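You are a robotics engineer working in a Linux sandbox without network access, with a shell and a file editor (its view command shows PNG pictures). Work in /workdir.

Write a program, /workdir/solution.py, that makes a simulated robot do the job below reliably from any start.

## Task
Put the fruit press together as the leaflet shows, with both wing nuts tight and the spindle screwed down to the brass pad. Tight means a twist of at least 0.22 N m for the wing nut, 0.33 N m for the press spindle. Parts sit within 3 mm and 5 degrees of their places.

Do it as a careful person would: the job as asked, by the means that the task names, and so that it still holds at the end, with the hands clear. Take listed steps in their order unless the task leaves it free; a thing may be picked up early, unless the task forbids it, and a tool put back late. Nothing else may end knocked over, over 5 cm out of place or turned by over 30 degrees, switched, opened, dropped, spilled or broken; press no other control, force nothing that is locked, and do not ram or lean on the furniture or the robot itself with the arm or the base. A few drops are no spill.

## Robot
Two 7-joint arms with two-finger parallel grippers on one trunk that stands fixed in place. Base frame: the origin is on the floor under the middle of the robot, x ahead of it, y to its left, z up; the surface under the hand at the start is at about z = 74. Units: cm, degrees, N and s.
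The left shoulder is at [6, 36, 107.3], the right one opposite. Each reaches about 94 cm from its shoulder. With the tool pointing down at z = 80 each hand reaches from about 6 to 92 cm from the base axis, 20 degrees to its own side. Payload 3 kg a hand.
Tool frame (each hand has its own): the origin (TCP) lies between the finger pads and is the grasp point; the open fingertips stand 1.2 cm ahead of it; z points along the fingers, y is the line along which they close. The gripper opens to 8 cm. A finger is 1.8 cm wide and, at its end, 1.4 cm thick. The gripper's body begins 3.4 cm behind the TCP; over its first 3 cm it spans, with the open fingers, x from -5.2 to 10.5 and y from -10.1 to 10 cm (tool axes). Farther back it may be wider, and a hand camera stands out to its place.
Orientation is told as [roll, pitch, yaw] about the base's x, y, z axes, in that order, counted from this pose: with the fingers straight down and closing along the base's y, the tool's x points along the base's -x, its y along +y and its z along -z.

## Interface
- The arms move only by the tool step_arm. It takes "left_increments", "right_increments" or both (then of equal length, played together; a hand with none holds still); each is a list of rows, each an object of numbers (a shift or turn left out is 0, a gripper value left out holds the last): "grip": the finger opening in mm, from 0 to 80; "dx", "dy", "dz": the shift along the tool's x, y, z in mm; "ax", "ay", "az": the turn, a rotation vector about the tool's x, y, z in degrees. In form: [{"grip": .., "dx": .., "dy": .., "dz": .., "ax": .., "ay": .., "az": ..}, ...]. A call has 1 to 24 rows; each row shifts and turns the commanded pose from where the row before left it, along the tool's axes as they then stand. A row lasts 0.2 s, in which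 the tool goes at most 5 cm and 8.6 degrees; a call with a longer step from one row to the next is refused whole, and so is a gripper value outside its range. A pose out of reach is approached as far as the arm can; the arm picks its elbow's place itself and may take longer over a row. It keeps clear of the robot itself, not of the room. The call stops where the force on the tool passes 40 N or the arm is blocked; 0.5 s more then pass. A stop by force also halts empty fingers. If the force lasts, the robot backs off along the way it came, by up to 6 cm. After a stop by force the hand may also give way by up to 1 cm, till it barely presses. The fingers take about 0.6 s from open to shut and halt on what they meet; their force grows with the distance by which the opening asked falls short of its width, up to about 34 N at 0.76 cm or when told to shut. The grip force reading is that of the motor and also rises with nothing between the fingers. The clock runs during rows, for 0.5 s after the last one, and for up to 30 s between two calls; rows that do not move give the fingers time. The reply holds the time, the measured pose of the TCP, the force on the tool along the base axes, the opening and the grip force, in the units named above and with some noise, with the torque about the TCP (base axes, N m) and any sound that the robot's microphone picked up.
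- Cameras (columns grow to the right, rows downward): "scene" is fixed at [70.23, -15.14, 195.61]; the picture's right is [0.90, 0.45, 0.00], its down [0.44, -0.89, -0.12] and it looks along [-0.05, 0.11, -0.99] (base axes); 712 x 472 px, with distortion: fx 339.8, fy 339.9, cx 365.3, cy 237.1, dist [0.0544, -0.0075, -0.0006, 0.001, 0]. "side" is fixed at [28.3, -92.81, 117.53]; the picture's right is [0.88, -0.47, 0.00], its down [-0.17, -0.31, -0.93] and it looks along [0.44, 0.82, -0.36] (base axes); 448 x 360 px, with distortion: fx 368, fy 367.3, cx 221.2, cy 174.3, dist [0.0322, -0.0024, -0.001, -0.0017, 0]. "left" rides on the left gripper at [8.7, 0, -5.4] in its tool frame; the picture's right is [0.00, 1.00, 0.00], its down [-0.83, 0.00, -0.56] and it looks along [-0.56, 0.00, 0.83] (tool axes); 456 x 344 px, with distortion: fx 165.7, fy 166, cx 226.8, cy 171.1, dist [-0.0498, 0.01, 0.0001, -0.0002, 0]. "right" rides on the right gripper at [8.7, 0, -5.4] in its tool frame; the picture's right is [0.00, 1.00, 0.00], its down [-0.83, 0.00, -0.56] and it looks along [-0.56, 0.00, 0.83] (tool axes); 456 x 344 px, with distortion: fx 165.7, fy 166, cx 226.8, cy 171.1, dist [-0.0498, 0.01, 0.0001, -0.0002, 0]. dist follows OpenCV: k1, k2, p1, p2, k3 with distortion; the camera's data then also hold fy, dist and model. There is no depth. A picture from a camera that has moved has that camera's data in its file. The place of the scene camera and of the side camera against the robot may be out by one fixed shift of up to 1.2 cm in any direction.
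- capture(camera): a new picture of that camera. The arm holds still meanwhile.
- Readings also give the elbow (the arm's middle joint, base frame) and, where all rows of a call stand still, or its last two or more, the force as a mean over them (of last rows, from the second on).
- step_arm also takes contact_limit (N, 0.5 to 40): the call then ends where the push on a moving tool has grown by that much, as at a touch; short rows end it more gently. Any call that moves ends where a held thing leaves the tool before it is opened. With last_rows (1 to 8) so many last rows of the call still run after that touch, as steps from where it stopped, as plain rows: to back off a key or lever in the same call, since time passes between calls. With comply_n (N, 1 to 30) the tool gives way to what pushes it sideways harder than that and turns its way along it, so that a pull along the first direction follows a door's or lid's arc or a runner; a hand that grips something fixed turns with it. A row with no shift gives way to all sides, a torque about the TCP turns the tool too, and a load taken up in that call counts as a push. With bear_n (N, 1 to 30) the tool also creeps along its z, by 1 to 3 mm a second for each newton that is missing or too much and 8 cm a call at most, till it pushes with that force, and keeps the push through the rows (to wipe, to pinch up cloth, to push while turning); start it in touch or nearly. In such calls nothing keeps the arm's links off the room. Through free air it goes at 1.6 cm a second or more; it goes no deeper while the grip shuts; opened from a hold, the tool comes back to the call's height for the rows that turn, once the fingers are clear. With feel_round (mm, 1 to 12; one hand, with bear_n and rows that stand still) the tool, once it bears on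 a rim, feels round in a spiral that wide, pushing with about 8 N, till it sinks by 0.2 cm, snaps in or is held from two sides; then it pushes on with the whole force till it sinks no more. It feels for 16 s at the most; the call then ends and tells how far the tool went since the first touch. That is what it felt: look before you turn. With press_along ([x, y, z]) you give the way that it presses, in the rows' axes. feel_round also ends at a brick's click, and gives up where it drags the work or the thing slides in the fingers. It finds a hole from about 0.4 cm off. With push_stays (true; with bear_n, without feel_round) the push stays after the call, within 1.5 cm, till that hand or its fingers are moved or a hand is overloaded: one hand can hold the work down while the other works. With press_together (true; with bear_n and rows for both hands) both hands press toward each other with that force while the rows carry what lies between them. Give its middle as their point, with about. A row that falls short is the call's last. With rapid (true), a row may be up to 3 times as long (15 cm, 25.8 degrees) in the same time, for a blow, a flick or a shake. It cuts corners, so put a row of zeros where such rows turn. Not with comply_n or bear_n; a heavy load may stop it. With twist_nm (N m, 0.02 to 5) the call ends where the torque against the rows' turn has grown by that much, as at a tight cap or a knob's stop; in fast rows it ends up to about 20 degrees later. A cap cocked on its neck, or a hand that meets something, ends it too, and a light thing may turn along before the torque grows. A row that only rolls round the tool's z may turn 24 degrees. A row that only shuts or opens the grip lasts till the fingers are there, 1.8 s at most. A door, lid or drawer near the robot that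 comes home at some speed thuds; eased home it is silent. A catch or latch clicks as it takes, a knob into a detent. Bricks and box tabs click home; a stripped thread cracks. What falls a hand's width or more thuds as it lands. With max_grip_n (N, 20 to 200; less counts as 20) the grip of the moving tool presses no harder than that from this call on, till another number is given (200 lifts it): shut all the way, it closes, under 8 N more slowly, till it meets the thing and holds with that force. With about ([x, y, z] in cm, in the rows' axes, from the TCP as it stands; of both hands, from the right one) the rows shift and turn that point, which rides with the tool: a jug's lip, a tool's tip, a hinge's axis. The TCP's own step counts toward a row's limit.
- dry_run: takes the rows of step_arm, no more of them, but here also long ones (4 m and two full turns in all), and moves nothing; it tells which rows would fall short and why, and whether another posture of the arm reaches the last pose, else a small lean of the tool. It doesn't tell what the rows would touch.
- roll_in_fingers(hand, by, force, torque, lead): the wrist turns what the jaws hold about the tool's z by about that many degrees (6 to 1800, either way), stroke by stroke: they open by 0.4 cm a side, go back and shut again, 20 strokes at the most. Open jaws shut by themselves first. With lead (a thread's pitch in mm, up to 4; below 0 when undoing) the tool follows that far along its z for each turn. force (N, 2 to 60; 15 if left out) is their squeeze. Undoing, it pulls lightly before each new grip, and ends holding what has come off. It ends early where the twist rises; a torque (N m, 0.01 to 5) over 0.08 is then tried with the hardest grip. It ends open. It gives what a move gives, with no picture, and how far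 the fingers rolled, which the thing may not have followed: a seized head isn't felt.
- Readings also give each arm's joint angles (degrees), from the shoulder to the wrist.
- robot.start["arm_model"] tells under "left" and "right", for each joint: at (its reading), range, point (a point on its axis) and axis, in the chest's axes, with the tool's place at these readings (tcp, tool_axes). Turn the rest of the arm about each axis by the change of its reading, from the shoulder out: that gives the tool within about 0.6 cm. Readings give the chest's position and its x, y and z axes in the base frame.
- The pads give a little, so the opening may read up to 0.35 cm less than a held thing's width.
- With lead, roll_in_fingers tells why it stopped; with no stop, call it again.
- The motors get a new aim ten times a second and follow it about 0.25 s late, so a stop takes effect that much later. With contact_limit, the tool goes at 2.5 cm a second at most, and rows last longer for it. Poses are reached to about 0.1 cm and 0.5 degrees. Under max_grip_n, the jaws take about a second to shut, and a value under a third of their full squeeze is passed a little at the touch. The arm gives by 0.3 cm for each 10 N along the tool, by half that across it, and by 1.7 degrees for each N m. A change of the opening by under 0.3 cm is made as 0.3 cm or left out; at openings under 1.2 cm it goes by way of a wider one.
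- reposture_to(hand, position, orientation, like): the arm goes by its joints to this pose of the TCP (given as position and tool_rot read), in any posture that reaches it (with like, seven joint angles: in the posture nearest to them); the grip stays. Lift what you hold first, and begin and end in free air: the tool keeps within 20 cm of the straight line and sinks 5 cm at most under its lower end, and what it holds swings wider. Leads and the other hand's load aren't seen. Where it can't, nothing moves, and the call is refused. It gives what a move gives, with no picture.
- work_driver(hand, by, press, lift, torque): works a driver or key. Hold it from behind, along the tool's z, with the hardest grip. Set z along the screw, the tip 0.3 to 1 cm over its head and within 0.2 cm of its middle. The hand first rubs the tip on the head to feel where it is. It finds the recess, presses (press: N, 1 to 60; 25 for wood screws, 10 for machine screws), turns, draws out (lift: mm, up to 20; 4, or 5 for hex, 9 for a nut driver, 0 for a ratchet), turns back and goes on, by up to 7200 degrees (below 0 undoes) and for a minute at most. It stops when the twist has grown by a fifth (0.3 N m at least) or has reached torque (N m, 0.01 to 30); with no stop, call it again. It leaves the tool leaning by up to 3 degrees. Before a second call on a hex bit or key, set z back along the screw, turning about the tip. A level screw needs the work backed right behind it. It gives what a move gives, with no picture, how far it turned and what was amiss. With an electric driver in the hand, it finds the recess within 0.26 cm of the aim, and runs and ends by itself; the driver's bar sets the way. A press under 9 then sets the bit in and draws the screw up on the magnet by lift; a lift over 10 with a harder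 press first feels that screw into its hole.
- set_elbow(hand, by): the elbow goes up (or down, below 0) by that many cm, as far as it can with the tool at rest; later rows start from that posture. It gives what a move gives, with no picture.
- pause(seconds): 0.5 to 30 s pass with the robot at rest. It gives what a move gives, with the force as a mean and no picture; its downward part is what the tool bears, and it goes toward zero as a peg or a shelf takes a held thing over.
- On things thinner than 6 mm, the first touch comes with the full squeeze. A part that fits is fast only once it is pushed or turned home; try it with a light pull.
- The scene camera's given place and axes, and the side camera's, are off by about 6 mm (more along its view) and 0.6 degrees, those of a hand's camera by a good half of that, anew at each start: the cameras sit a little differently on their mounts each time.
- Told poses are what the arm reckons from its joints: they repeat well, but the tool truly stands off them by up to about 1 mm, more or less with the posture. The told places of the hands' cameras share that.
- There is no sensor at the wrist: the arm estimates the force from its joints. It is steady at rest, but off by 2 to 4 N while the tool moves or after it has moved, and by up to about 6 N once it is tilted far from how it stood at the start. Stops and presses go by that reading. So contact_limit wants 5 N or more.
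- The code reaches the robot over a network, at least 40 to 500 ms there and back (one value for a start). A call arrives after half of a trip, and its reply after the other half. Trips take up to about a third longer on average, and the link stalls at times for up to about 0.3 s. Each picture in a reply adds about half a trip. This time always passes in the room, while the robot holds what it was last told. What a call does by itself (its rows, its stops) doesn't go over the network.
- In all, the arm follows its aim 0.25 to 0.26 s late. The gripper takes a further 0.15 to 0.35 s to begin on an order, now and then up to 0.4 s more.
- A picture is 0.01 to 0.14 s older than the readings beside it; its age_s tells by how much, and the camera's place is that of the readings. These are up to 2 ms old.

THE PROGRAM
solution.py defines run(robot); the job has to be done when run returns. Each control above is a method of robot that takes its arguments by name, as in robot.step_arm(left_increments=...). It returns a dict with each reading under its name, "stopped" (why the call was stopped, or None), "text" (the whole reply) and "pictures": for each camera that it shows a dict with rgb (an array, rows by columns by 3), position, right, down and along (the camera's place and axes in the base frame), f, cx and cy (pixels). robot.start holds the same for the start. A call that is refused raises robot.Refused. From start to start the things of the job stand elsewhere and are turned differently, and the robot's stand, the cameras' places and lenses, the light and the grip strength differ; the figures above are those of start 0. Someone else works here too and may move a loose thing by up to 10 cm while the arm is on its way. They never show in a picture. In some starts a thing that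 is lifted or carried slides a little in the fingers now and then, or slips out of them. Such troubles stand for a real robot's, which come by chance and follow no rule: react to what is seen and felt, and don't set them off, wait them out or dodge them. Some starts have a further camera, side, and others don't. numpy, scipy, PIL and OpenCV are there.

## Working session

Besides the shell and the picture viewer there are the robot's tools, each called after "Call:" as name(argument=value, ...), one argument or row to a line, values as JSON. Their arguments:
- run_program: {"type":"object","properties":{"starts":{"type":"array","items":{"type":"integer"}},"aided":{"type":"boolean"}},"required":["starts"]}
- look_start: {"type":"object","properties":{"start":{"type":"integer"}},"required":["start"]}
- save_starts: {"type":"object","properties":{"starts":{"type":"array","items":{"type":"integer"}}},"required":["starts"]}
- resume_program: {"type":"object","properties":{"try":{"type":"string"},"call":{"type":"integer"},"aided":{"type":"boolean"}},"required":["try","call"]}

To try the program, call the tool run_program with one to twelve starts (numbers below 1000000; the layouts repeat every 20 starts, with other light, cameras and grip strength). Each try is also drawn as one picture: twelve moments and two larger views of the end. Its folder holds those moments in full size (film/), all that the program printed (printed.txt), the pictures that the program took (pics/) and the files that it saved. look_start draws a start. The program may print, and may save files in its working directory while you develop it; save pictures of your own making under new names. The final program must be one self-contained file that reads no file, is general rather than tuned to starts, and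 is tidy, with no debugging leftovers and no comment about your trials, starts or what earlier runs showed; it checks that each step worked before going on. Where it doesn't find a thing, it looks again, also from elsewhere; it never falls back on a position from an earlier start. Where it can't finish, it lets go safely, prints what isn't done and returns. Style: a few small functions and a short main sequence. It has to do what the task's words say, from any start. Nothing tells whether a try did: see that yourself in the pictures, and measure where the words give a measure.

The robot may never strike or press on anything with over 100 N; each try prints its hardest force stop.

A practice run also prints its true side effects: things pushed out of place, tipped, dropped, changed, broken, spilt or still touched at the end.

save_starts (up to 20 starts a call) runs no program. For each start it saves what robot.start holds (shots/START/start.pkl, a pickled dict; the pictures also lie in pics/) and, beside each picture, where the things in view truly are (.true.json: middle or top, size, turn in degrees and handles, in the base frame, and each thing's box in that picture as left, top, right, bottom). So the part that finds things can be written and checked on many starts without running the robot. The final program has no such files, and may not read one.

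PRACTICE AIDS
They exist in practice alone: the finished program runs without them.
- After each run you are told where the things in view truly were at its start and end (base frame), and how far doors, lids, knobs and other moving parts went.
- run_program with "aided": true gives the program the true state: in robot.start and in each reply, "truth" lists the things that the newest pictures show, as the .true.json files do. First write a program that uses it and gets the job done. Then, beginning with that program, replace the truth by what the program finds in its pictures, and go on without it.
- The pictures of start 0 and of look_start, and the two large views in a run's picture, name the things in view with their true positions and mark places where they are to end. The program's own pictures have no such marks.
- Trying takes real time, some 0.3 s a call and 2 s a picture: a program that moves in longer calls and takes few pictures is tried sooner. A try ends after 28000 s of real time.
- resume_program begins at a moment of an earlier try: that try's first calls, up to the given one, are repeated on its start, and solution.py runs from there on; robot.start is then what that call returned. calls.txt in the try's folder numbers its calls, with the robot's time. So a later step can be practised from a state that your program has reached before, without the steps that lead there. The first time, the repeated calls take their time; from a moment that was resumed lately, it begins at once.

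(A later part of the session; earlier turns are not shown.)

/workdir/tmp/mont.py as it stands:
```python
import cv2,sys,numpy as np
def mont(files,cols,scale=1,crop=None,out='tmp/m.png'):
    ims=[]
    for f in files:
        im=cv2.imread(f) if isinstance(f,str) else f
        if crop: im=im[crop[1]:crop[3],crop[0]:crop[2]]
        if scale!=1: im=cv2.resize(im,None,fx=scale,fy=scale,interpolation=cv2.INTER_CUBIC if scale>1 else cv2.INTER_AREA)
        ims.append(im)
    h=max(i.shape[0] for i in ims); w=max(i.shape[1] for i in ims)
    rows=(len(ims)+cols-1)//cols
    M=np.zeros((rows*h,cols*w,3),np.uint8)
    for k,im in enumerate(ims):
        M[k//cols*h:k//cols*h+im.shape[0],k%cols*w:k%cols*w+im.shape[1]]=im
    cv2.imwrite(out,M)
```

```bash
cd /workdir && cat src/e_hands.py
```

```text
# ---------------------------------------------------------------- choosing a grasp

class Grasp(collections.namedtuple("Grasp", "cost pose width play askance", defaults=[0])):
    """A hand's pose on a thing. Fingers that come askance swivel the thing as they shut."""

    def on(self, pose):
        return pose @ self.pose @ frame(yaw=self.askance) if self.askance else pose @ self.pose


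WALL = [frame(yaw=angle) for angle in range(0, 360, 15)]
PINCHES = {
    "stave": [(0.1 * abs(z - 6.5), frame((0, 0, z), yaw), width) for z in (1.2, 3.5, 5, 6.5, 8.8) for yaw, width in ((0, 1.0), (90, 2.4))],
    "ring": [(0, turn @ shift(0, 6.15, 1.0), 2.2) for turn in WALL],
    "hoop": [(0, turn @ shift(0, 6.1, 0.7), 2.1) for turn in WALL],
    "ram": [(0, turn @ shift(z=z), 3.8) for turn in WALL[:12] for z in (6, 9.6)],
    "pad": [(0, turn @ shift(z=0.8), 2.35) for turn in WALL[:12]],
    "bar": [(0.2 * abs(x), frame((x, 0, 0.8), roll=roll), width) for x in (-6, -3, 0, 3, 6) for roll, width in ((0, 3.2), (90, 1.6))],
    "nut": [(0, shift(z=0.6), 1.7), (0.5, frame((0, 0, 1.39), 90), 4.1), (1, frame((0, 0, 0.8), roll=90), 1.65)],
    "spindle": [(0, shift(z=z), 1.3) for z in (3, 4.8)] + [(0.1 * abs(y), frame((0, y, 7.55), roll=90), 1.4) for y in (-3.6, -2.4, 2.4, 3.6)],
}


def turns(pose, step):
    return [pose @ frame(yaw=yaw) for yaw in range(0, 360, step)]


def wall_grasps(radius, z, width):
    return [Grasp(0.015 * abs(pitch), turn @ tool((0, radius, z + 0.006 * abs(pitch)), yaw, pitch), width, 2.2)
            for turn in WALL for yaw in (0, 180) for pitch in (0, 15, 28, -15)]


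def top_grasps(z, width, step, pitches=(0, 15, -15, 28), play=1.6):
    return [Grasp(0.015 * abs(pitch), tool((0, 0, z + 0.006 * abs(pitch)), yaw, pitch), width, play)
            for yaw in range(0, 360, step) for pitch in pitches]


def pinches(thing):
    """Grasps from above, at any slant, for a thing that may lie anyhow."""
    slants = [frame(pitch=pitch) @ frame(yaw=yaw) for pitch in range(0, 360, 10) for yaw in (0, 180)]
    grasps = [(cost, middle @ slant, width) for cost, middle, width in PINCHES[thing.name] for slant in slants]
    askances = (0, 16, -16, 29, -29) if thing.shape is STAVE else (0,)
    return [Grasp(cost + back + 0.01 * lean(thing.pose @ pose @ DOWN) + 0.15 * abs(askance), pose @ shift(z=-back), width,
                  1.3 + 0.04 * abs(askance), askance)
            for cost, pose, width in grasps if lean(thing.pose @ pose @ DOWN) < 44 for back in (0.2, 0.6, 0.9, 1.15) for askance in askances]


def crowding(bench, hand, opening, thing, pose, but=()):
    """A cost for a hand that holds a thing at that pose: how near it comes to other things and to the table."""
    if carry(hand, fingers(opening).skin)[:, 2].min() < TABLE + 0.08:
        return np.inf
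    obstacles, own = [(shape, place) for shape, place in bench.others(thing, *but) if apart(place, hand) < 45], (thing.shape, pose)
    palm = np.r_[gaps([(PALM, hand)], obstacles + [own]), min(1.5, carry(hand, PALM.skin)[:, 2].min() - TABLE)]
    tips = np.r_[gaps([(fingers(opening), hand)], obstacles, 1.0), gaps([(fingers(opening), hand)], [own], 0.2) * 5]
    if min(palm.min() - 0.2, tips.min() - 0.1) < 0:
        return np.inf
    return ((1.5 - palm) ** 2).sum() + ((1.0 - tips) ** 2).sum()


def in_the_way(hand, opening, things):
    return [thing for thing in things if gaps([(PALM, hand), (fingers(opening), hand)], [(thing.shape, thing.pose)]).min() < 0.5]


def hidden(bench, thing, pose, hand):
    """Whether another stave stands between the hand's camera and the foot of a stave."""
    eye, foot = up(hand @ MOUNT, 2)[:3, 3], carry(pose, [(0, 0, 0.5)])
    return any(shape.hides(carry(inv(place), foot), carry(inv(place), eye), 0.3)[0]
               for shape, place in bench.near(pose, thing) if shape is STAVE is thing.shape)


def strain(arm, hand, rise):
    """A cost for a hand's pose: how near it lies to the ends of the arm's reach and of the wrist's turn."""
    slant, twist = lean(hand @ DOWN), arm.twist(hand)
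    if slant > 73 or abs(twist) > 155 or slant > 45 and (hand[2, 0] < 0.65 or not -30 < arm.sign * twist < 120):
        return np.inf
    near, far = sorted((arm.stretch(hand), arm.stretch(up(hand, rise))))
    if far > -0.6:
        return np.inf
    return (0.03 * max(0, far + 5) ** 2 + 0.5 * max(0, -52 - near) + 0.02 * max(0, abs(twist) - 135)
            + abs(twist) * (0.008 if slant > 45 else 0.001) + 0.02 * max(0, slant - 45) + 2 * abs(hand[2, 1]))


def choose(bench, arm, thing, grasps, seats, movable=()):
    """The best grasp and seat: clear of other things, or of as many of the movable ones as may be, and in reach at both ends."""
    def rise(seat):
        return np.clip(TABLE + ROD_TOP + 1.5 - seat[2, 3], 4, 11 if thing.shape is STAVE else 16)

    order, refusals = itertools.count(), 0
    queue = sorted((grasp.cost + strain(arm, grasp.on(thing.pose), 12), next(order), 0, grasp, None) for grasp in grasps)
    while queue and queue[0][0] < np.inf and refusals < 60:
        cost, _, stage, grasp, seat = heapq.heappop(queue)
        hand = grasp.on(thing.pose) if seat is None else seat @ grasp.pose
        if stage == 0:
            extra = crowding(bench, hand, grasp.width + grasp.play, thing, thing.pose, movable)
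            onward = [(extra + 3 * len(in_the_way(hand, grasp.width + grasp.play, movable)), None)] if extra < np.inf else []
        elif stage == 1:
            onward = [(strain(arm, seat @ grasp.pose, rise(seat)), seat) for seat in seats]
        elif stage == 2:
            onward = [(crowding(bench, hand, grasp.width + 1.2, thing, seat) + 0.5 * hidden(bench, thing, up(seat, 2), hand), seat)]
        else:
            bench.call(arm)
            if arm.reaches([up(grasp.on(thing.pose), 12), grasp.on(thing.pose), up(hand, rise(seat)), hand]):
                print("choose", thing.name, round(cost, 2), six(thing.pose @ grasp.pose @ DOWN), six(hand @ DOWN))  # dev
                return grasp, seat
            onward, refusals = [], refusals + 1
        for extra, seat in onward:
            if extra < np.inf:
                heapq.heappush(queue, (cost + extra, next(order), stage + 1, grasp, seat))
    raise NoWay(f"no way to take the {thing.name} to its place")


# ---------------------------------------------------------------- taking and placing

FIRM, SLID = (0.1, 0.05, 0.04, 0.2, 0.25, 0.3), (0.6, 0.08, 0.6, 0.5, 8, 0.5)
ASIDE = [(0, 0, 0), (0, 0, 0), (0.15, 0, 0), (-0.15, 0, 0), (0, 0.15, 0), (0, -0.15, 0), (0.35, 0, 0), (-0.35, 0, 0), (0, 0, 0.7), (0, 0, -0.7)]


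def beside(arm, goal, aside):
    """A goal shifted along the hand's heading and across it, and turned."""
    return shift(*carry(frame(yaw=heading(arm.pose @ DOWN)), (*aside[:2], 0))) @ goal @ frame(yaw=aside[2])


def over(hand, height):
    """A hand's pose on its way down, with the fingers on either side of what they are to take."""
    way = np.array([0, 0, 1]) - hand[2, 1] * hand[:3, 1]
    return shift(*way * height / norm(way)) @ hand


def take(bench, arm, thing, grasp):
    """Looks twice on the way down, shuts the fingers on the thing and lifts it a little."""
    def sight(height, mark):
        arm.go(up(over(grasp.on(thing.pose), 3), height), pace=2.5)
        if bench.sight(mark, [arm.look()], reach=4 if mark.askew else 7) > 2:
            raise Setback(f"the {mark.name} has been moved")

    bench.cross(arm, up(over(grasp.on(thing.pose), 3), 6), grip=grasp.width + grasp.play)
    sight(6, thing.base or thing)
    thing.loosen()
    sight(0, thing)
    hand = grasp.on(thing.pose)
    arm.go(over(hand, 1.8), pace=1.5)
    if arm.move(hand, pace=1, contact_limit=12) and apart(arm.pose, hand) > 0.3:
        raise Setback(f"the fingers met something at the {thing.name}")
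    arm.grip(0)
    show(arm, "  shut")  # dev
    if not grasp.width - 0.5 < arm.opening < grasp.width + 0.3:
        raise Setback(f"the fingers missed the {thing.name}")
    held = inv(arm.pose) @ hand @ inv(grasp.pose)
    arm.load, arm.held, arm.knocked, thing.local = thing, shift(y=(inv(grasp.pose) - held)[1, 3]) @ held, False, None
    if arm.move(up(arm.aim, max(2.5, thing.depth + 1)), pace=0.5, contact_limit=25):
        raise Setback(f"the {thing.name} does not come free")


def in_hand(bench, arm, view):
    """Corrects how the load lies in the fingers. A slide is believed only where the picture clearly shows it."""
    def result(slide, spread, reach):
        return fit(shape, view.hand @ slide @ arm.held, [view], spread, reach, others, pivot=view.hand)

    shape = arm.load.shape
    others = [(Backdrop(other.solids) if other is shape else other, place) for other, place in bench.near(view.hand)]
    pose, support = result(np.eye(4), FIRM, 3)
    print("  held", offset(view.hand, pose @ inv(arm.held)), round(support, 2))  # dev
    if shape not in (PAD, NUT, STAVE) or shape is STAVE and arm.knocked:
        sag = inv(view.hand)[:3, 2] * (-1, 0, -1)
        slid = max((result(shift(*drop * sag) @ frame(pitch=pitch), SLID, 6) for drop in (0, 0.7) for pitch in (0, -8, 8, -18, 18)),
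                   key=lambda result: result[1])
        print("  slid?", offset(view.hand, slid[0] @ inv(arm.held)), round(slid[1], 2), outdoes(shape, slid[0], pose, view, others))  # dev
        if slid[1] > 0.65 and outdoes(shape, slid[0], pose, view, others):
            pose = slid[0]
        elif support < 0.3 and shape is not STAVE:
            snapshot(view, [(shape, pose)], "slid")  # dev
            raise Setback(f"the {arm.load.name} does not lie in the fingers as it did")
    arm.held = inv(view.hand) @ pose
    return shape, pose


def watch(bench, arm, base, reach):
    """Corrects the places of the load and of its base by a picture. The load hides too much of the pan or block to go by."""
    view = arm.look()
    load = in_hand(bench, arm, view)
    if base is bench.pan:
        if apart(bench.measure(base, [view], reach, load), base.pose) > 1.2:
            raise Setback("the pan has been moved")
    elif base is not bench.block:
        bench.sight(base, [view], reach, load)
    snapshot(view, [load, (bench.whole(base), base.pose)], "up")  # dev


def line_up(bench, arm, base, seat, height):
    """Brings the load to that height over its seat on the base, by what the camera shows of both."""
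    for _ in range(4):
        arm.go(up(base.pose @ seat, height) @ inv(arm.held), pace=2)
        watch(bench, arm, base, 4)
        miss = offset(up(base.pose @ seat, height), arm.pose @ arm.held)
        print("  miss", miss)  # dev
        if norm(miss[:2]) < 0.15 and norm(miss[3:]) < 1:
            break


def lower(bench, arm, goal, entry, end):
    """Lowers the load past the height at which it meets its counterpart, and on to the end. Tells how high it stays."""
    arm.go(up(goal, entry + 0.3) @ inv(arm.held))
    caught = arm.move(up(goal, entry - 0.7 if entry - end > 3 else entry - 0.5) @ inv(arm.held), pace=0.3, contact_limit=8)
    if not caught and entry - end > 3:
        in_hand(bench, arm, arm.look())
        caught = lean(arm.pose @ arm.held) > 2
    if not caught:
        arm.move(up(goal, end) @ inv(arm.held), pace=0.4, contact_limit=10)
    show(arm, "  lowered, %.2f left" % (arm.pose @ arm.held - goal)[2, 3])  # dev
    return (arm.pose @ arm.held - goal)[2, 3]


def insert(bench, arm, base, seat, entries):
    """Puts the load in its seat on the base; at the heights of the entries it meets its counterpart."""
    thing = arm.load
    thing.seats.append((base, seat, entries[0]))
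    bench.cross(arm, up(base.pose @ seat, entries[0] + 0.5) @ inv(arm.held))
    watch(bench, arm, base, 6)
    for entry, next_entry in zip(entries, [*entries[1:], -1.3]):
        for aside in ASIDE:
            line_up(bench, arm, base, seat, entry + 0.4)
            left = lower(bench, arm, beside(arm, base.pose @ seat, aside), entry, next_entry + 0.5)
            if -0.65 < left < (next_entry + 0.7 if next_entry > 0 else min(entry / 2, 0.8)):
                break
            arm.knocked = True
        else:
            raise Setback(f"the {thing.name} does not go in")
    thing.attach(base, seat, entries[0])
    release(arm, 1.25)
    verify(bench, arm, thing)


def release(arm, play):
    """Opens the fingers and draws them back."""
    arm.load = None
    arm.grip(min(8, arm.opening + play))
    arm.go(arm.aim @ shift(z=-4.5), pace=1.5)


def verify(bench, arm, thing):
    """Checks by a picture that a thing has stayed in its seat."""
    view = arm.look()
    pose, support = fit(thing.shape, thing.pose, [view], (0.3, 0.3, 0.3, 3, 3, 3), 4, bench.near(thing.pose, thing))
    miss = offset(thing.pose, pose)
    print("  stands", miss, round(support, 2))  # dev
    snapshot(view, [(thing.shape, pose)], "stands")  # dev
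    if support < 0.35 or norm(miss[:2]) > 0.45 or miss[2] > 0.6 or norm(miss[3:5]) > 6:
        thing.lay(thing.pose, askew=True)
        raise Setback(f"the {thing.name} does not sit in its place")


def set_down(bench, arm, place):
    """Puts the load on the table."""
    thing = arm.load
    bench.travel(arm, up(place, 2) @ inv(arm.held))
    in_hand(bench, arm, arm.look())
    arm.go(up(place, 0.8) @ inv(arm.held), pace=1)
    arm.move(up(place, -0.3) @ inv(arm.held), pace=0.25, contact_limit=6)
    show(arm, "  set down, %.2f left" % (arm.pose @ arm.held - place)[2, 3])  # dev
    thing.lay(place, askew=not thing.marks)
    thing.sure = False
    release(arm, 1.6)


def move_aside(bench, arm, thing, suits):
    """Moves a thing to a free place on the table that suits the next step, with this arm or else the other."""
    places = [*filter(suits, bench.free_places(thing, [thing.rest]))]
    for helper in sorted(bench.arms, key=lambda helper: helper is not arm):
        try:
            grasp, place = choose(bench, helper, thing, pinches(thing), places)
        except NoWay:
            continue
        take(bench, helper, thing, grasp)
        return set_down(bench, helper, place)
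    raise NoWay(f"no way to move the {thing.name}")


def fetch(bench, arm, thing, grasps, base, seats):
    """Takes a thing by a grasp that suits one of the seats on the base, and tells which. If it lies badly, it is moved first."""
    def suits(place):
        return any(strain(arm, place @ grasp.pose, 12) < 0.6 and crowding(bench, place @ grasp.pose, grasp.width + 2, thing, place) < 1
                   for grasp in grasps)

    for last in (False, True):
        bench.find(base)
        bench.find(thing)
        try:
            grasp, seat = choose(bench, arm, thing, grasps, [base.pose @ seat for seat in seats])
        except NoWay:
            if last or thing.base or not thing.marks:
                raise
            move_aside(bench, arm, thing, suits)
        else:
            seat = inv(base.pose) @ seat
            take(bench, arm, thing, grasp)
            return seat


def transfer(bench, arm, thing, grasps, base, seats, entries):
    insert(bench, arm, base, fetch(bench, arm, thing, grasps, base, seats), entries)


def sight_rods(bench, arm):
    """Corrects the pan's place by a look straight down each rod."""
    bench.find(bench.pan)
    views = []
    for rod in RODS:
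        eye = carry(bench.pan.pose @ rod, (0, 0, ROD_TOP + 8.5))
        hands = [frame(eye, arm.azimuth(shift(*eye)) + yaw) @ DOWN @ shift(*-MOUNT[:3, 3]) for yaw in range(0, 360, 30)]
        bench.travel(arm, arm.within_reach(min(hands, key=lambda hand: strain(arm, hand, 2) + 0.002 * abs(arm.twist(hand))), 0.6))
        views.append(arm.look())
    pose, support = fit(TIPS, up(bench.pan.pose, TABLE - bench.pan.pose[2, 3]), views, reach=6)
    print("  rods", offset(bench.pan.pose, pose), round(support, 2))  # dev
    for v in views: snapshot(v, [(TIPS, pose)], "rod")  # dev
    if support < 0.4:
        raise Setback("the rods are not where they were")
    bench.pan.put(pose)
```

```bash
cd /workdir && cat src/f_screw.py src/g_job.py src/dev.py
```

```text
# ---------------------------------------------------------------- threads

def stroke(hand, axis, angle, lead=0.0, step=22.5):
    """Poses of a hand that turns clockwise about an upright axis and follows a thread."""
    count = max(1, int(np.ceil(abs(angle) / step)))
    return [shift(*axis, -lead * part / 360) @ frame(yaw=-part) @ shift(*-axis) @ hand for part in np.linspace(0, angle, count + 1)[1:]]


def wound_back(arm, place):
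    """The heading from which the wrist can turn farthest clockwise."""
    return arm.azimuth(place) - 45 * arm.sign + 140


def catch_thread(arm, axis, lead):
    """Presses the load on its thread and turns it in. Tells whether it then holds against a light pull."""
    arm.move(up(arm.aim, -0.18))
    arm.send(arm.rows(stroke(arm.aim, axis, 270, lead, 15)))
    show(arm, "  turned in")  # dev
    turned_in = arm.pose
    arm.move(up(turned_in, 0.55))
    show(arm, "  pulled")  # dev
    holds = arm.pose[2, 3] < turned_in[2, 3] + 0.25
    arm.move(turned_in)
    return holds


def resists(arm, axis):
    """Turns on in small steps. Tells whether the twist rises well over what counts as tight."""
    twists = [0, 0]
    for _ in range(20):
        arm.send(arm.rows(stroke(arm.aim, axis, 2.5)) + [{}, {}])
        twists.append(arm.torque[2])
        if twists[-1] > 0.95 or np.mean(twists[-3:]) > 0.6 or len(twists) > 7 and np.mean(twists[-6:]) < 0.12:
            break
    print("  twists", np.array(twists[2:]))  # dev
    return twists[-1] > 0.95 or np.mean(twists[-3:]) > 0.6 or np.mean(twists[-6:]) > 0.45


def regrip(arm, axis, height, angle, lift, width):
    """Lets go of the load, turns back by that angle and takes it again. It tries again a little further on if it misses."""
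    for angle in (angle, -30, -30):
        end = tool((*axis, height), heading(arm.pose @ DOWN))
        poses = [up(end, lift), *stroke(up(end, lift), axis, -angle)]
        arm.send([{"grip": 52.0}] + arm.rows(poses + [up(poses[-1], -lift)]) + [{}, {"grip": 0.0}])
        if abs(arm.opening - width) < 0.4:
            return
    raise Setback(f"the fingers missed the {arm.load.name}")


def screw_down(arm, axis, lead, lowest, lift, expected):
    """Turns the load by half turns until it is tight, with the hand no lower than given. It is to take about the expected turns."""
    width, last, turned, doubted = arm.opening, wound_back(arm, arm.pose) - 225, 0, False
    for _ in range(int(3 * expected) + 8):
        if arm.angles(arm.pose)[2] < last + 60:
            regrip(arm, axis, max(arm.aim[2, 3], lowest), 180, lift, width)
        before, angle = arm.pose, arm.angles(arm.aim)[2] - last
        stopped = arm.send(arm.rows(stroke(arm.aim, axis, angle, lead, 22.5 if turned < 0.6 * expected - 0.5 else 11)), twist_nm=0.45)
        turned += (arm.angles(before)[2] - arm.angles(arm.pose)[2]) / 360
        show(arm, "  stroke %s %.2f" % (axis, turned))  # dev
        if stopped and resists(arm, axis):
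            if turned > 0.7 * expected or doubted:
                return turned > 0.4 * expected
            regrip(arm, axis, max(arm.aim[2, 3], lowest), 0, 0, width)
            doubted = True
        elif not stopped and abs(angle - 180) < 50:
            axis = 0.3 * axis + 0.35 * (before + arm.pose)[:2, 3]
    raise Setback(f"the {arm.load.name} does not get tight")


def fasten(bench, arm, top, lead, travel, lift):
    """Screws the load down by that travel, on the thread that begins at a place on the crossbar."""
    bar, thing = bench.bar, arm.load
    seat = top @ frame(yaw=wound_back(arm, bar.pose @ top) - heading(bar.pose @ top @ inv(arm.held) @ DOWN))
    bench.cross(arm, up(bar.pose @ seat, 1) @ inv(arm.held))
    for aside in ASIDE[:8]:
        line_up(bench, arm, bar, seat, 0.9)
        goal = beside(arm, bar.pose @ seat, aside)
        arm.go(up(goal, 0.6) @ inv(arm.held))
        touched = arm.move(up(goal, -0.6) @ inv(arm.held), pace=0.15, contact_limit=6)
        print("  touch at", (arm.pose @ arm.held - goal)[2, 3])  # dev
        if touched and catch_thread(arm, goal[:2, 3], lead):
            break
    else:
        raise Setback(f"the {thing.name} does not catch its thread")
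    if not screw_down(arm, goal[:2, 3], lead, (goal @ inv(arm.held))[2, 3] - travel + 0.1, lift, travel / lead - 0.75):
        print(f"The {thing.name} got tight sooner than it should have; it may not be all the way down.")
    thing.attach(bar, up(top, -travel) @ frame(yaw=heading(arm.pose @ arm.held) - heading(bar.pose)), 0)
    release(arm, 3.2)
    verify_dev(bench, arm, thing)  # dev


# ---------------------------------------------------------------- the steps of the leaflet

def seat_ring(bench):
    bench.find(bench.ring)
    sight_rods(bench, bench.left)
    transfer(bench, bench.left, bench.ring, wall_grasps(6.15, 1.5, 2.2), bench.pan, turns(shift(z=FLOOR), 180),
             [ROD_TOP - FLOOR, SHOULDER - FLOOR])


def vacant(bench, base, seats):
    return [seat for seat in seats if all(apart(seat, stave.local) > 1.5 for stave in bench.staves if stave.base is base)]


def move_stave(bench, arm, stave, base, seats):
    grasps = [Grasp(abs(x) + 0.02 * abs(pitch), tool((x, 0, 9.6 + 0.006 * abs(pitch)), yaw, pitch), 1.0, 1.6)
              for x in (0, 0.6, -0.6) for yaw in (0, 180) for pitch in (0, 7, -7, 15, -15, 26, -26, 36)]
    transfer(bench, arm, stave, grasps, base, [turn for seat in seats for turn in turns(seat, 180)], [1.6 if base is bench.ring else 2.0])


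def seat_stave(bench, stave):
    """Fills the free socket farthest from the left arm; one beyond its reach by way of the right arm."""
    ring, left, right = bench.ring, bench.left, bench.right
    free = vacant(bench, ring, SOCKETS)
    goal = max(free, key=lambda socket: apart(ring.pose @ socket, shift(*left.shoulder)))
    try:
        move_stave(bench, left, stave, ring, [goal])
    except NoWay:
        move_stave(bench, left, stave, ring, [socket for socket in free if right.stretch(ring.pose @ socket @ tool((0, 0, 20))) < -4])
        move_stave(bench, right, stave, ring, [goal])


def seat_hoop(bench):
    transfer(bench, bench.right, bench.hoop, wall_grasps(6.1, 1.45, 2.1), bench.ring, turns(shift(z=9.15), 15), [1.25])


def seat_ram(bench):
    transfer(bench, bench.right, bench.ram, top_grasps(10.1, 3.8, 15), bench.ring, turns(shift(), 15), [10.9, 2.0])


def seat_pad(bench):
    transfer(bench, bench.right, bench.pad, top_grasps(2.2, 2.35, 15, (0, 15, -15, 25)), bench.ram, turns(shift(z=10.1), 15), [0.7])


def seat_bar(bench):
    bench.find(bench.bar)
    sight_rods(bench, bench.right)
    transfer(bench, bench.right, bench.bar, top_grasps(1.5, 3.2, 180, (0,), 2.0), bench.pan, turns(shift(z=SHOULDER), 180),
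             [ROD_TOP - SHOULDER])


def fasten_nut(bench, nut, rod):
    top = rod @ shift(z=ROD_TOP - SHOULDER)
    arm = bench.right if bench.right.stretch(bench.bar.pose @ top @ tool((0, 0, 6))) < -1 else bench.left
    fetch(bench, arm, nut, top_grasps(1.5, 1.7, 180, (0,), 1.9), bench.bar, turns(top, 45))
    fasten(bench, arm, top, 0.15, 1.0, 0)


def stand_spindle(bench):
    """Takes the lying spindle by its shaft and stands it in the block, from where it can be taken by its head."""
    arm, block = bench.right, bench.block
    grasps = [Grasp(cost, frame(yaw=roll) @ inv(LYING) @ tool((2.7, 0, 1.6), 0, pitch), 1.3, 1.6)
              for cost, pitch in ((0, -20), (0.3, -13)) for roll in range(-8, 9, 2)]
    seat = fetch(bench, arm, bench.spindle, grasps, block, turns(shift(z=0.6), 15))
    bench.travel(arm, up(block.pose @ seat, 3) @ inv(arm.held) @ shift(z=-7))
    bench.sight(block, [arm.look()], 6, (SPINDLE, arm.pose @ arm.held))
    insert(bench, arm, block, seat, [3.0])


def fasten_spindle(bench):
    top, grasps = shift(z=1.2), [Grasp(0, tool((0, 0, 7.9), yaw), 2.35, 2.0) for yaw in (90, 270)]
    fetch(bench, bench.right, bench.spindle, grasps, bench.bar, turns(top, 45))
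    fasten(bench, bench.right, top, 0.4, 1.7, 2.0)


# ---------------------------------------------------------------- setbacks

def retrieve(bench, thing):
    """Looks for a thing that has fallen and brings it a step nearer to standing on the table."""
    if not bench.search(thing) or not thing.askew:
        return
    print("  lies", thing.name, six(thing.pose @ shift(*thing.shape.middle)))  # dev
    rests = [[thing.rest, thing.rest @ thing.twin]]
    if thing in bench.staves:
        rests.append([frame((0, 0, z), pitch=90) @ frame(yaw=yaw) for z, yaw in ((1.2, 0), (0.5, 90), (1.2, 180), (0.5, 270))])
    if thing in bench.nuts:
        rests.append([frame((0, 0, 0.88), roll=roll) for roll in (90, -90)])
    movable = [stave for stave in bench.staves if stave.base and bench.ring.base and not bench.hoop.base]
    arms = sorted(bench.arms, key=lambda arm: arm is not bench.nearer(thing))
    for ignored, rest, arm in itertools.product(([], movable), rests, arms):
        places = [place for place in bench.free_places(thing, rest)
                  if thing.marks or strain(bench.left, tool(carry(place, STAVE.middle) + (0, 0, 5)), 12) < 0.6]
        try:
            grasp, place = choose(bench, arm, thing, pinches(thing), places, ignored)
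        except NoWay:
            continue
        staves = in_the_way(grasp.on(thing.pose), grasp.width + grasp.play, ignored)
        print("  in the way", len(staves))  # dev
        if staves:
            return clear_away(bench, staves)
        take(bench, arm, thing, grasp)
        return set_down(bench, arm, place)
    raise NoWay(f"no way to pick up the fallen {thing.name}")


def clear_away(bench, staves):
    """Moves staves from the rack to the ring, or from the ring back to the rack."""
    for stave in staves:
        if stave.base is bench.rack:
            seat_stave(bench, stave)
        else:
            move_stave(bench, bench.left, stave, bench.rack, vacant(bench, bench.rack, SLOTS))


def unload(bench, arm):
    """Puts the load on a free place; failing that, lowers it where it is until it touches and lets go."""
    def cost(place):
        return strain(arm, place @ inv(arm.held), 16) + crowding(bench, place @ inv(arm.held), arm.opening + 1.6, thing, place)

    thing = arm.load
    with contextlib.suppress(Setback):
        stuck = arm.move(up(arm.aim, 3), pace=0.5, contact_limit=15)
        place = min(bench.free_places(thing, [thing.rest]), key=cost, default=None)
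        if not stuck and place is not None and cost(place) < np.inf:
            set_down(bench, arm, place)
    if arm.load:
        thing.lose(arm.pose[:2, 3])
        arm.load = None
        arm.move(up(arm.aim, TABLE + 1.6 - arm.aim[2, 3]), pace=0.5, contact_limit=7)
        release(arm, 2)


def recover(bench):
    """Frees the hands, and takes no place for granted any more."""
    for arm in bench.arms:
        if arm.busy: snapshot(View(arm.robot.capture(camera=arm.side)["pictures"][arm.side], arm), [], "setback")  # dev
        try:
            if arm.load:
                unload(bench, arm)
            elif arm.busy:
                arm.move(arm.within_reach(up(arm.aim, 3), 0.3), pace=1, grip=min(8, arm.opening + 2))
        except Setback as setback:
            print(f"Setback: {setback}.")
    for thing in bench.things:
        thing.sure = False


# ---------------------------------------------------------------- the job

def steps(bench):
    """What is still to do, first things first."""
    if bench.top is None:
        yield "the survey of the table", Bench.survey
    for arm, thing in ((bench.right, bench.bar), (bench.left, bench.ring)):
        if not arm.calibrated:
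            yield f"the check of the {arm.side} camera", Bench.calibrate, arm, thing
    for thing in bench.things:
        if thing.askew:
            yield f"picking up the {thing.name}", retrieve, thing
    if not bench.ring.base:
        yield "the ring", seat_ring
    for stave in sorted(bench.staves, key=lambda stave: (bool(stave.base), stave.pose[1, 3])):
        if stave.base is not bench.ring:
            yield "the staves", seat_stave, stave
    for thing, step in ((bench.hoop, seat_hoop), (bench.ram, seat_ram), (bench.pad, seat_pad), (bench.bar, seat_bar)):
        if not thing.base:
            yield f"the {thing.name}", step
    nuts = sorted((nut for nut in bench.nuts if not nut.base), key=lambda nut: np.inf if nut.local is None else nut.pose[1, 3] - nut.pose[0, 3])
    rods = [rod for rod in RODS if all(apart(rod, nut.local) > 5 for nut in bench.nuts if nut.base)]
    for nut, rod in zip(nuts, sorted(rods, key=lambda rod: (bench.bar.pose @ rod)[1, 3])):
        yield "the wing nuts", fasten_nut, nut, rod
    if bench.spindle.base is not bench.bar:
        yield "the spindle", fasten_spindle if bench.spindle.base else stand_spindle


def run(robot):
    bench, setbacks = Bench(robot), collections.Counter()
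    for _ in range(100):
        name, step, *args = next(steps(bench), (None, None))
        if not step or setbacks[name] >= 8:
            break
        print("#####", step.__name__); bench.left.send([{}]); dump(bench)  # dev
        try:
            step(bench, *args)
        except Setback as setback:
            print(f"Setback with {name}: {setback}.")
            setbacks[name] += 1
            recover(bench)
    with contextlib.suppress(Setback):
        bench.park(bench.left if bench.left.busy else bench.right)
    print(f"Not done: {name} and all that follows." if step else "The press is together.")


# ---- development helpers
import pickle, time, os
np.set_printoptions(precision=2, suppress=True, linewidth=200)
_print=print
def print(*a,**k):
    if os.path.exists('solution.py') and os.path.exists('build.sh'): return _print(*a,**k)
    with open('log.txt','a') as f: _print(*a,file=f)
    if str(a[0]).startswith(('Setback','Not done','The ','@@@ GIVE')): _print(*a)
def six(T): return np.r_[T[:3,3],Rotation.from_matrix(T[:3,:3]).as_euler('xyz',degrees=True)]
def show(A,t=''):
    r=A.reply
    print(t,'t=%.1f'%r['clock'],six(A.pose@DOWN),'F',A.force,'T',A.torque,'open',A.opening,r[A.side+'_finger_force'],(r['stopped'] or '')[:60],
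          {k:v for k,v in r.items() if not k.startswith(('left','right','chest')) and k not in('text','pictures','clock','stopped','truth') and not k.startswith('stopped')} or '')
def overlay(view,items,scale=3,crop=True,others=()):
    im=cv2.resize(np.clip(255*(view.rgb/255)**.75,0,255).astype(np.uint8)[:,:,::-1],None,fx=scale,fy=scale,interpolation=cv2.INTER_CUBIC);al=[]
    for shape,pose in items:
        e=shape.edges(carry(inv(pose),view.camera[:3,3]));P=carry(pose,e[:,:3]);P=P[view.shows(P,others)]
        uv=view.pixels(P);al.append(uv)
        for u,v in (uv+.5)*scale-.5: cv2.circle(im,(int(round(u)),int(round(v))),1,(0,255,0),-1)
    uv=np.vstack(al) if al else []
    if crop and len(uv):
        a=np.clip(uv.min(0)-14,0,None).astype(int)*scale;b=(uv.max(0)+14).astype(int)*scale;im=im[a[1]:b[1],a[0]:b[0]]
    return im
def save(name,view,items,**k): cv2.imwrite(name+'.png',overlay(view,items,**k))
def lit(T): return 'np.array(%s)'%np.round(T,6).tolist()
SHOT=itertools.count()
def snapshot(view,items,tag):
    n=next(SHOT);cv2.imwrite('s%03d_%s.jpg'%(n,tag),overlay(view,items,scale=2,crop=False));print('    [s%03d]'%n)
def state_of(B):
    ix=lambda t:B.things.index(t) if t else None
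    L=lambda m:None if m is None else np.asarray(m).tolist()
    return dict(things=[(ix(t.base),L(t.local)) for t in B.things],extra=[(float(t.height),t.depth,t.sure,t.askew,[(ix(b),L(s),d) for b,s,d in t.seats]) for t in B.things],
            arms=[(L(a.skew),ix(a.load),L(a.held),a.busy,a.calibrated) for a in B.arms],top=L(B.top))
def dump(B):
    t=max(B.left.reply['clock'],B.right.reply['clock']);open('state_%05.0f.txt'%(t*10),'w').write('STATE='+repr(state_of(B))+'\n');print('=== state at',t)
def restore(B,S=None):
    S=S or STATE
    for t,(b,l) in zip(B.things,S['things']): t.base,t.local=None if b is None else B.things[b],None if l is None else np.array(l)
    for t,e in zip(B.things,S['extra']):
        t.height,t.depth,t.sure=e[:3]
        if len(e)>3: t.askew,t.seats=e[3],[(B.things[b],np.array(s),d) for b,s,d in e[4]]
    for a,(s,l,h,b,*c) in zip(B.arms,S['arms']): a.skew,a.load,a.held,a.busy,a.calibrated=np.array(s),None if l is None else B.things[l],None if h is None else np.array(h),b,(c or [True])[0]
    B.top=np.array(S['top'],np.float32) if S.get('top') else None
SEARCH=itertools.count()
def keep_search(B,thing,views,at,score,pose):
    n=next(SEARCH);truth=views[-1].arm.reply.get('truth')
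    pickle.dump(dict(state=state_of(B),thing=B.things.index(thing),views=[v.raw for v in views],at=at,truth=truth,pose=pose),open('search_%02d.pkl'%n,'wb'))
    print('  search',n,round(score,2),six(pose@shift(*thing.shape.middle)))
    snapshot(views[-2],[(thing.shape,pose)],'search')
def verify_dev(B,arm,thing):
    view=arm.look();snapshot(view,[(thing.shape,thing.pose)],'screwed')
```

```bash
cd /workdir && ls runs/032_start12 | head -20; ls runs/032_start12 | wc -l; grep -n "#####" runs/032_start12/log.txt | tail -22; cat tmp/lg.sh tmp/sh.py; cat tmp/mf.py; cat tmp/sl.py; cat tmp/ed.py
```

```text
calls.txt
film
film.png
log.txt
pics
printed.txt
s000_rod.jpg
s001_rod.jpg
s002_up.jpg
s003_up.jpg
s004_up.jpg
s005_stands.jpg
s006_up.jpg
s007_up.jpg
s008_stands.jpg
s009_up.jpg
s010_up.jpg
s011_stands.jpg
s012_up.jpg
s013_up.jpg
123
202:##### seat_stave
227:##### seat_stave
236:##### retrieve
274:##### seat_stave
297:##### seat_stave
315:##### seat_stave
334:##### seat_hoop
357:##### seat_ram
391:##### seat_pad
410:##### seat_bar
438:##### fasten_nut
469:##### fasten_nut
499:##### stand_spindle
534:##### fasten_spindle
546:##### retrieve
569:##### retrieve
593:##### retrieve
617:##### retrieve
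641:##### retrieve
664:##### retrieve
687:##### retrieve
710:##### retrieve
#!/bin/bash
# lg.sh run from to
sed -n "$2,$3p" runs/$1/log.txt | grep -v "cand\|^=== \|^left_\|^right_\|^clock\|elbow" | sed 's/  */ /g; s/\[ /[/g; s/ \]/]/g' | tr '\n' '~' | sed 's/~ \[s\([0-9]*\)\]/ #\1/g' | tr '~' '\n' | cut -c1-${4:-170}
import sys,glob;sys.path.insert(0,'tmp')
from mont import *
a=sys.argv[1:];cols=int(a[0]);scale=float(a[1]);crop=eval(a[2]);fs=[]
for x in a[3:]:
    if '_' in x: run=x
    else: fs+=glob.glob(f'runs/{run}/s{int(x):03d}_*.jpg')
mont(fs,cols,scale,crop,'tmp/a.png')
from sl import *
import sl,json,re,warnings;warnings.simplefilter("ignore")
from scipy.optimize import least_squares
print=sl._print
def load(run):
    """all hand views of a run in order, with skew, time and opening"""
    S=state(sorted(glob.glob(f'runs/{run}/state_*.txt'))[-1]);out=[]
    for f in sorted(glob.glob(f'runs/{run}/pics/*_left.png')+glob.glob(f'runs/{run}/pics/*_right.png'),key=lambda f:int(f.split('/')[-1].split('_')[0])):
        j=json.load(open(f[:-3]+'json'));out.append((f,j,np.array(S['arms']['right' in f.split('/')[-1]][0])))
    return out
def mk(e,op=8.):
    f,j,sk=e;c=geo.loadpic(f);A=FA(View(c).told@inv(MOUNT),op);A.skew=sk;v=View(c,A);v.file=f;return v
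def hand(e):
    j=e[1];T=np.eye(4);T[:3,:3]=np.array([j[k] for k in('right','down','along')]).T;T[:3,3]=j['position'];return T@inv(MOUNT)
def pfit(make,p0,groups,spread,reaches=(4,3,2,2,1.5),pw=3):
    """groups: [views,pose,others]"""
    p=np.array(p0,float);poses=[g[1] for g in groups];sp=np.array(spread,float);fr=np.flatnonzero(sp)
    for r in reaches:
        sh=make(p);M=[[v.match(sh,P,r,g[2]) for v in g[0]] for g,P in zip(groups,poses)]
        # sensitivity of edge points to the parameters: signed distance change
        def res(x,final=False):
            q=x[:len(p)];s2=make(q);out=[]
            for k,(g,P) in enumerate(zip(groups,poses)):
                d=np.zeros(6);d[fr]=x[len(p)+k*len(fr):][:len(fr)];Q=P@nudge(d)
                for v,(pts,nrm,found,w) in zip(g[0],M[k]):
                    if not len(pts):continue
                    e=s2.edges(carry(inv(Q),v.camera[:3,3]));i=cKDTree(e[:,:3]).query(pts)[1];a=e[i,:3];t=e[i,3:6];a=a+t*((pts-a)*t).sum(1)[:,None]
                    out.append(((v.pixels(carry(Q,a))-found)*nrm).sum(1)*np.sqrt(w))
                out.append(d[fr]/sp[fr])
            return np.concatenate(out+[(q-p0)*pw])
        x0=np.r_[p,np.zeros(len(fr)*len(groups))];e0=res(x0)
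        J=np.stack([(res(x0+.02*np.eye(len(x0))[k])-res(x0-.02*np.eye(len(x0))[k]))/.04 for k in range(len(x0))],1);J=np.clip(J,-60,60)
        x=x0+least_squares(lambda d:e0+J@d,0*x0,loss='cauchy',f_scale=.4).x
        for k in range(len(groups)):
            d=np.zeros(6);d[fr]=x[len(p)+k*len(fr):][:len(fr)];poses[k]=poses[k]@nudge(d)
        p=x[:len(p)]
    sh=make(p);print(np.round(p,3).tolist(),[round(fit(sh,P,g[0],np.maximum(sp,0)*.01,2,g[2])[1],2) for g,P in zip(groups,poses)])
    return p,poses
import sys,pickle,glob; sys.path.insert(0,'/workdir/tmp')
exec(''.join(open(f).read() for f in sorted(glob.glob('/workdir/src/[a-g]_*.py')))+open('/workdir/src/dev.py').read())
from mont import mont
__all__=[k for k in globals() if not k.startswith("__")]+["FA","survey_views","runviews","state","FakeRobot","fake_bench","load_search","geo"]
class FA:
    def __init__(s,pose,op): s.pose,s.opening,s.skew,s.side=pose,op,np.eye(4),""
def survey_views(f):
    o,s=pickle.load(open(f,'rb')); return [View(p,FA(pose,op)) for _,pose,op,p in o],View(s)
import geo
def runviews(run,side,op=8.0,skew=None):
    A=FA(np.eye(4),op);out=[]
    if skew is not None: A.skew=np.array(skew)
    for f in sorted(glob.glob(f'runs/{run}/pics/*{side}.png'),key=lambda f:int(f.split('/')[-1].split('_')[0])):
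        c=geo.loadpic(f);v=View(c);A.pose=v.told@inv(MOUNT);w=View(c,A);w.file=f;out.append(w)
    return out
def state(f):
    d={};exec(open(f).read(),d);return d['STATE']
class FakeRobot:
    class Refused(Exception): pass
    def __init__(s,start=2):
        s.start=pickle.load(open(f'/workdir/shots/{start}/start.pkl','rb'))
    def dry_run(s,**k): return {}
def fake_bench(S,start=2):
    B=Bench(FakeRobot(start));restore(B,S)
    if B.top is None:
        B.top=cv2.convexHull(np.vstack([carry(t.pose,t.shape.skin)[:,:2] for t in B.things[:9]]).astype(np.float32))
    for a in B.arms:a.busy=False
    return B
def load_search(f):
    d=pickle.load(open(f,'rb'));B=fake_bench(d['state']);V=[]
    for pic,(pose,op,side) in d['views']:
        A=B.left if side=='left' else B.right;A.pose,A.opening=pose,op;V.append(View(pic,A))
    return B,B.things[d['thing']],V,d
def sub(f,a,b):
    f=[g for g in __import__('glob').glob('/workdir/src/*.py') if g.split('/')[-1].startswith(f)][0]
    s=open(f).read(); assert s.count(a)==1,(f,a,s.count(a)); open(f,'w').write(s.replace(a,b))
```

```bash
cd /workdir && tmp/lg.sh 032_start12 499 600 220; cat runs/032_start12/printed.txt | cut -c1-250 | tail -30
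```

```text
##### stand_spindle
spot block [45.67 -45.33 74. 0. 0. 0.] 0.97
 sight block [-0.15 -0.21 -0.06 0. 0. -0.02] 1.0
spot spindle [59.33 -53.33 74. 0. 0. -165.] 0.94
 sight spindle [0.02 -0.74 0. -1.54 -0.08 1.59] 0.82
choose spindle 0.75 [54.84 -53.88 75.47 1.73 4.89 13.76] [48.94 -28.61 75.46 0. 4.8 30.]
 sight spindle [-0.03 -0.12 0.01 -0.51 0.02 -2.41] 0.75
 sight spindle [-0.04 0.09 0.05 0.55 0.01 1.28] 0.77
 shut t=1229.6 [54.93 -53.79 75.37 0.5 4.6 13.6] F [1.3 -0.2 1.5] T [0.04 0.21 -0.19] open 1.29 22.2 
 held [-0.05 -0.02 0.01 0. 0.08 0.03] 0.44
 slid? [-0.34 0.01 0.94 -0. 17.91 -0.17] 0.57 False
 STOP t=1240.2 [48.97 -28.6 75.37 -0.1 4.5 30.] F [1.4 -0.9 2.2] T [0.1 0.19 -0.16] open 1.29 22.0 stopped in row 6 (right hand): the force on the tool changed 
 set down, -0.06 left t=1240.2 [48.97 -28.6 75.37 -0.1 4.5 30.] F [1.4 -0.9 2.2] T [0.1 0.19 -0.16] open 1.29 22.0 stopped in row 6 (right hand): the force on the tool changed 
spot spindle [52.48 -26.04 74. 0. 0. -150.] 0.98
 sight spindle [0. 0.46 0.02 0.6 -0.04 -0.94] 0.81
choose spindle 1.19 [50.36 -27.73 75.6 1.05 -20.04 -149.85] [46. -45.26 79.43 -0. 64.8 29.98]
 sight spindle [-0.02 0.09 0.05 1.39 0.01 -6.85] 0.79
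 sight spindle [0.05 -0.24 -0.04 -1.76 -0.23 1.46] 0.76
 STOP t=1263.1 [50.24 -27.55 75.79 6.9 -20.1 -152.5] F [0.8 -0.7 1.3] T [0.2 -0.02 -0.03] open 2.89 0.1 stopped in row 3 (right hand): the force on the tool changed 
 shut t=1264.4 [50.25 -27.54 75.8 6.9 -20.1 -152.5] F [0.8 -0.4 1.5] T [0.12 -0.05 -0.06] open 1.31 21.9 
 sight block [0.07 0.03 0.05 0. 0. 0.36] 0.79
 held [0.06 -0.05 0.02 0.01 -0.08 -0.11] 0.36
 slid? [-0.02 -0.04 -0.04 -0.05 -2.53 -0.32] 0.35 False #067
 held [-0.01 -0.02 -0.03 0.01 -0. -0.04] 0.36
 slid? [-0.03 -0.03 -0.07 0.02 -1.13 -0.06] 0.39 False #068
 miss [0.04 -0.04 -0.04 -0.11 -0.09 -0.23]
 held [-0.03 0.02 -0. 0.01 -0.01 0.03] 0.34
 slid? [-0.26 0.02 0.1 0.02 -0.2 -0.02] 0.38 False
 STOP t=1288.6 [46.25 -45.07 79.31 0. 64.7 29.9] F [2.3 -0.4 -0.2] T [0.18 -0.01 -0.28] open 1.3 22.0 stopped in row 9 (right hand): the force on the tool changed 
 lowered, -0.16 left t=1288.6 [46.25 -45.07 79.31 0. 64.7 29.9] F [2.3 -0.4 -0.2] T [0.18 -0.01 -0.28] open 1.3 22.0 stopped in row 9 (right hand): the force on the tool changed 
 stands [0.13 0.05 -0.2 0.21 -0.63 5.25] 0.89 #069
##### fasten_spindle
choose spindle 0.1 [45.58 -45.51 82.49 0. 0. 120.34] [63.42 -5.27 98.38 0. 0. 88.16]
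 sight block [0.07 -0.04 0. 0. 0. 5.41] 0.64
 sight spindle [0.01 0.08 -0.01 0. 0. 0.21] 0.85
 shut t=1307.4 [45.59 -45.47 82.45 0.1 -0.1 125.9] F [1.2 -0.2 1.4] T [-0.06 0.18 -0.11] open 2.34 21.8 
 held [0.14 0.05 0.03 -0.01 0. 0.13] 0.18
 slid? [0.02 -0.02 1.26 0.02 -1.25 0.39] 0.65 False #070
Setback with the spindle: the spindle does not lie in the fingers as it did. #071
 STOP t=1322.4 [63.41 -5.17 99.71 0.3 -0.1 -146.9] F [1.3 0.9 -0.2] T [-0.17 0.08 -0.05] open 2.23 22.4 stopped in row 7 (right hand): the force on the tool changed 
##### retrieve
 STOP t=1332.4 [62.73 -2.57 100.14 -1.4 -2. 23.5] F [0.6 0.9 1.2] T [-0.11 0.07 -0.08] open 4.22 0.1 stopped in row 2 (right hand): the force on the tool passed {'stops so far': '1, the hardest at 44 N'}
right joints allow a tur [-1.78 0.14 -4.04 0.3 -2.53 -56.57]
Setback with picking up the spindle: the right hand did not arrive (stopped in row 2 (right hand): the force on the tool passed its limit at 44 N (the readings are from after the stop); the commanded pose is now the meas
##### retrieve
 STOP t=1338.2 [62.14 -2. 99.74 -0.8 -1.5 -16.6] F [0.8 1.1 1.6] T [-0.14 0.09 -0.1] open 6.22 0.1 stopped in row 9 (right hand): the force on the tool passed {'stops so far': '2, the hardest at 54 N'}
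right joints allow a turn [-0.97 0.3 -3.64 0.58 -1.6 -16.5]
Setback with picking up the spindle: the right hand did not arrive (stopped in row 9 (right hand): the force on the tool passed its limit at 54 N (the readings are from after the stop); the commanded pose is now the meas
##### retrieve
 STOP t=1343.3 [61.97 -1.84 99.67 -1.2 -1.2 -29.1] F [1.9 0.3 3.5] T [-0.15 0.29 -0.1] open 7.98 0.2 stopped in row 5 (right hand): the force on the tool passed {'stops so far': '3, the hardest at 54 N'}
Setback with the staves: the stave has slipped out of the fingers.
Setback with the spindle: the spindle does not lie in the fingers as it did.
Setback with picking up the spindle: the right hand did not arrive (stopped in row 2 (right hand): the force on the tool passed its limit at 44 N (the readings are from after the stop); the commanded pose is now the measured one).
Setback with picking up the spindle: the right hand did not arrive (stopped in row 9 (right hand): the force on the tool passed its limit at 54 N (the readings are from after the stop); the commanded pose is now the measured one).
Setback with picking up the spindle: the right hand did not arrive (stopped in row 5 (right hand): the force on the tool passed its limit at 46 N (the readings are from after the stop); the commanded pose is now the measured one).
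Setback with picking up the spindle: the right hand did not arrive (stopped in row 4 (right hand): the force on the tool passed its limit at 70 N (the readings are from after the stop); the commanded pose is now the measured one).
Setback with picking up the spindle: the right hand did not arrive (stopped in row 4 (right hand): the force on the tool passed its limit at 54 N (the readings are from after the stop); the commanded pose is now the measured one).
Setback with picking up the spindle: the right hand did not arrive (stopped in row 4 (right hand): the force on the tool passed its limit at 60 N (the readings are from after the stop); the commanded pose is now the measured one).
Setback with picking up the spindle: the right hand did not arrive (stopped in row 4 (right hand): the force on the tool passed its limit at 70 N (the readings are from after the stop); the commanded pose is now the measured one).
Setback with picking up the spindle: the right hand did not arrive (stopped in row 4 (right hand): the force on the tool passed its limit at 65 N (the readings are from after the stop); the commanded pose is now the measured one).
Not done: picking up the spindle and all that follows.
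```

```bash
cd /workdir && python3 tmp/sh.py 2 0.6 None 032_start12 69 70 71 72
```

```text
(no output)
```

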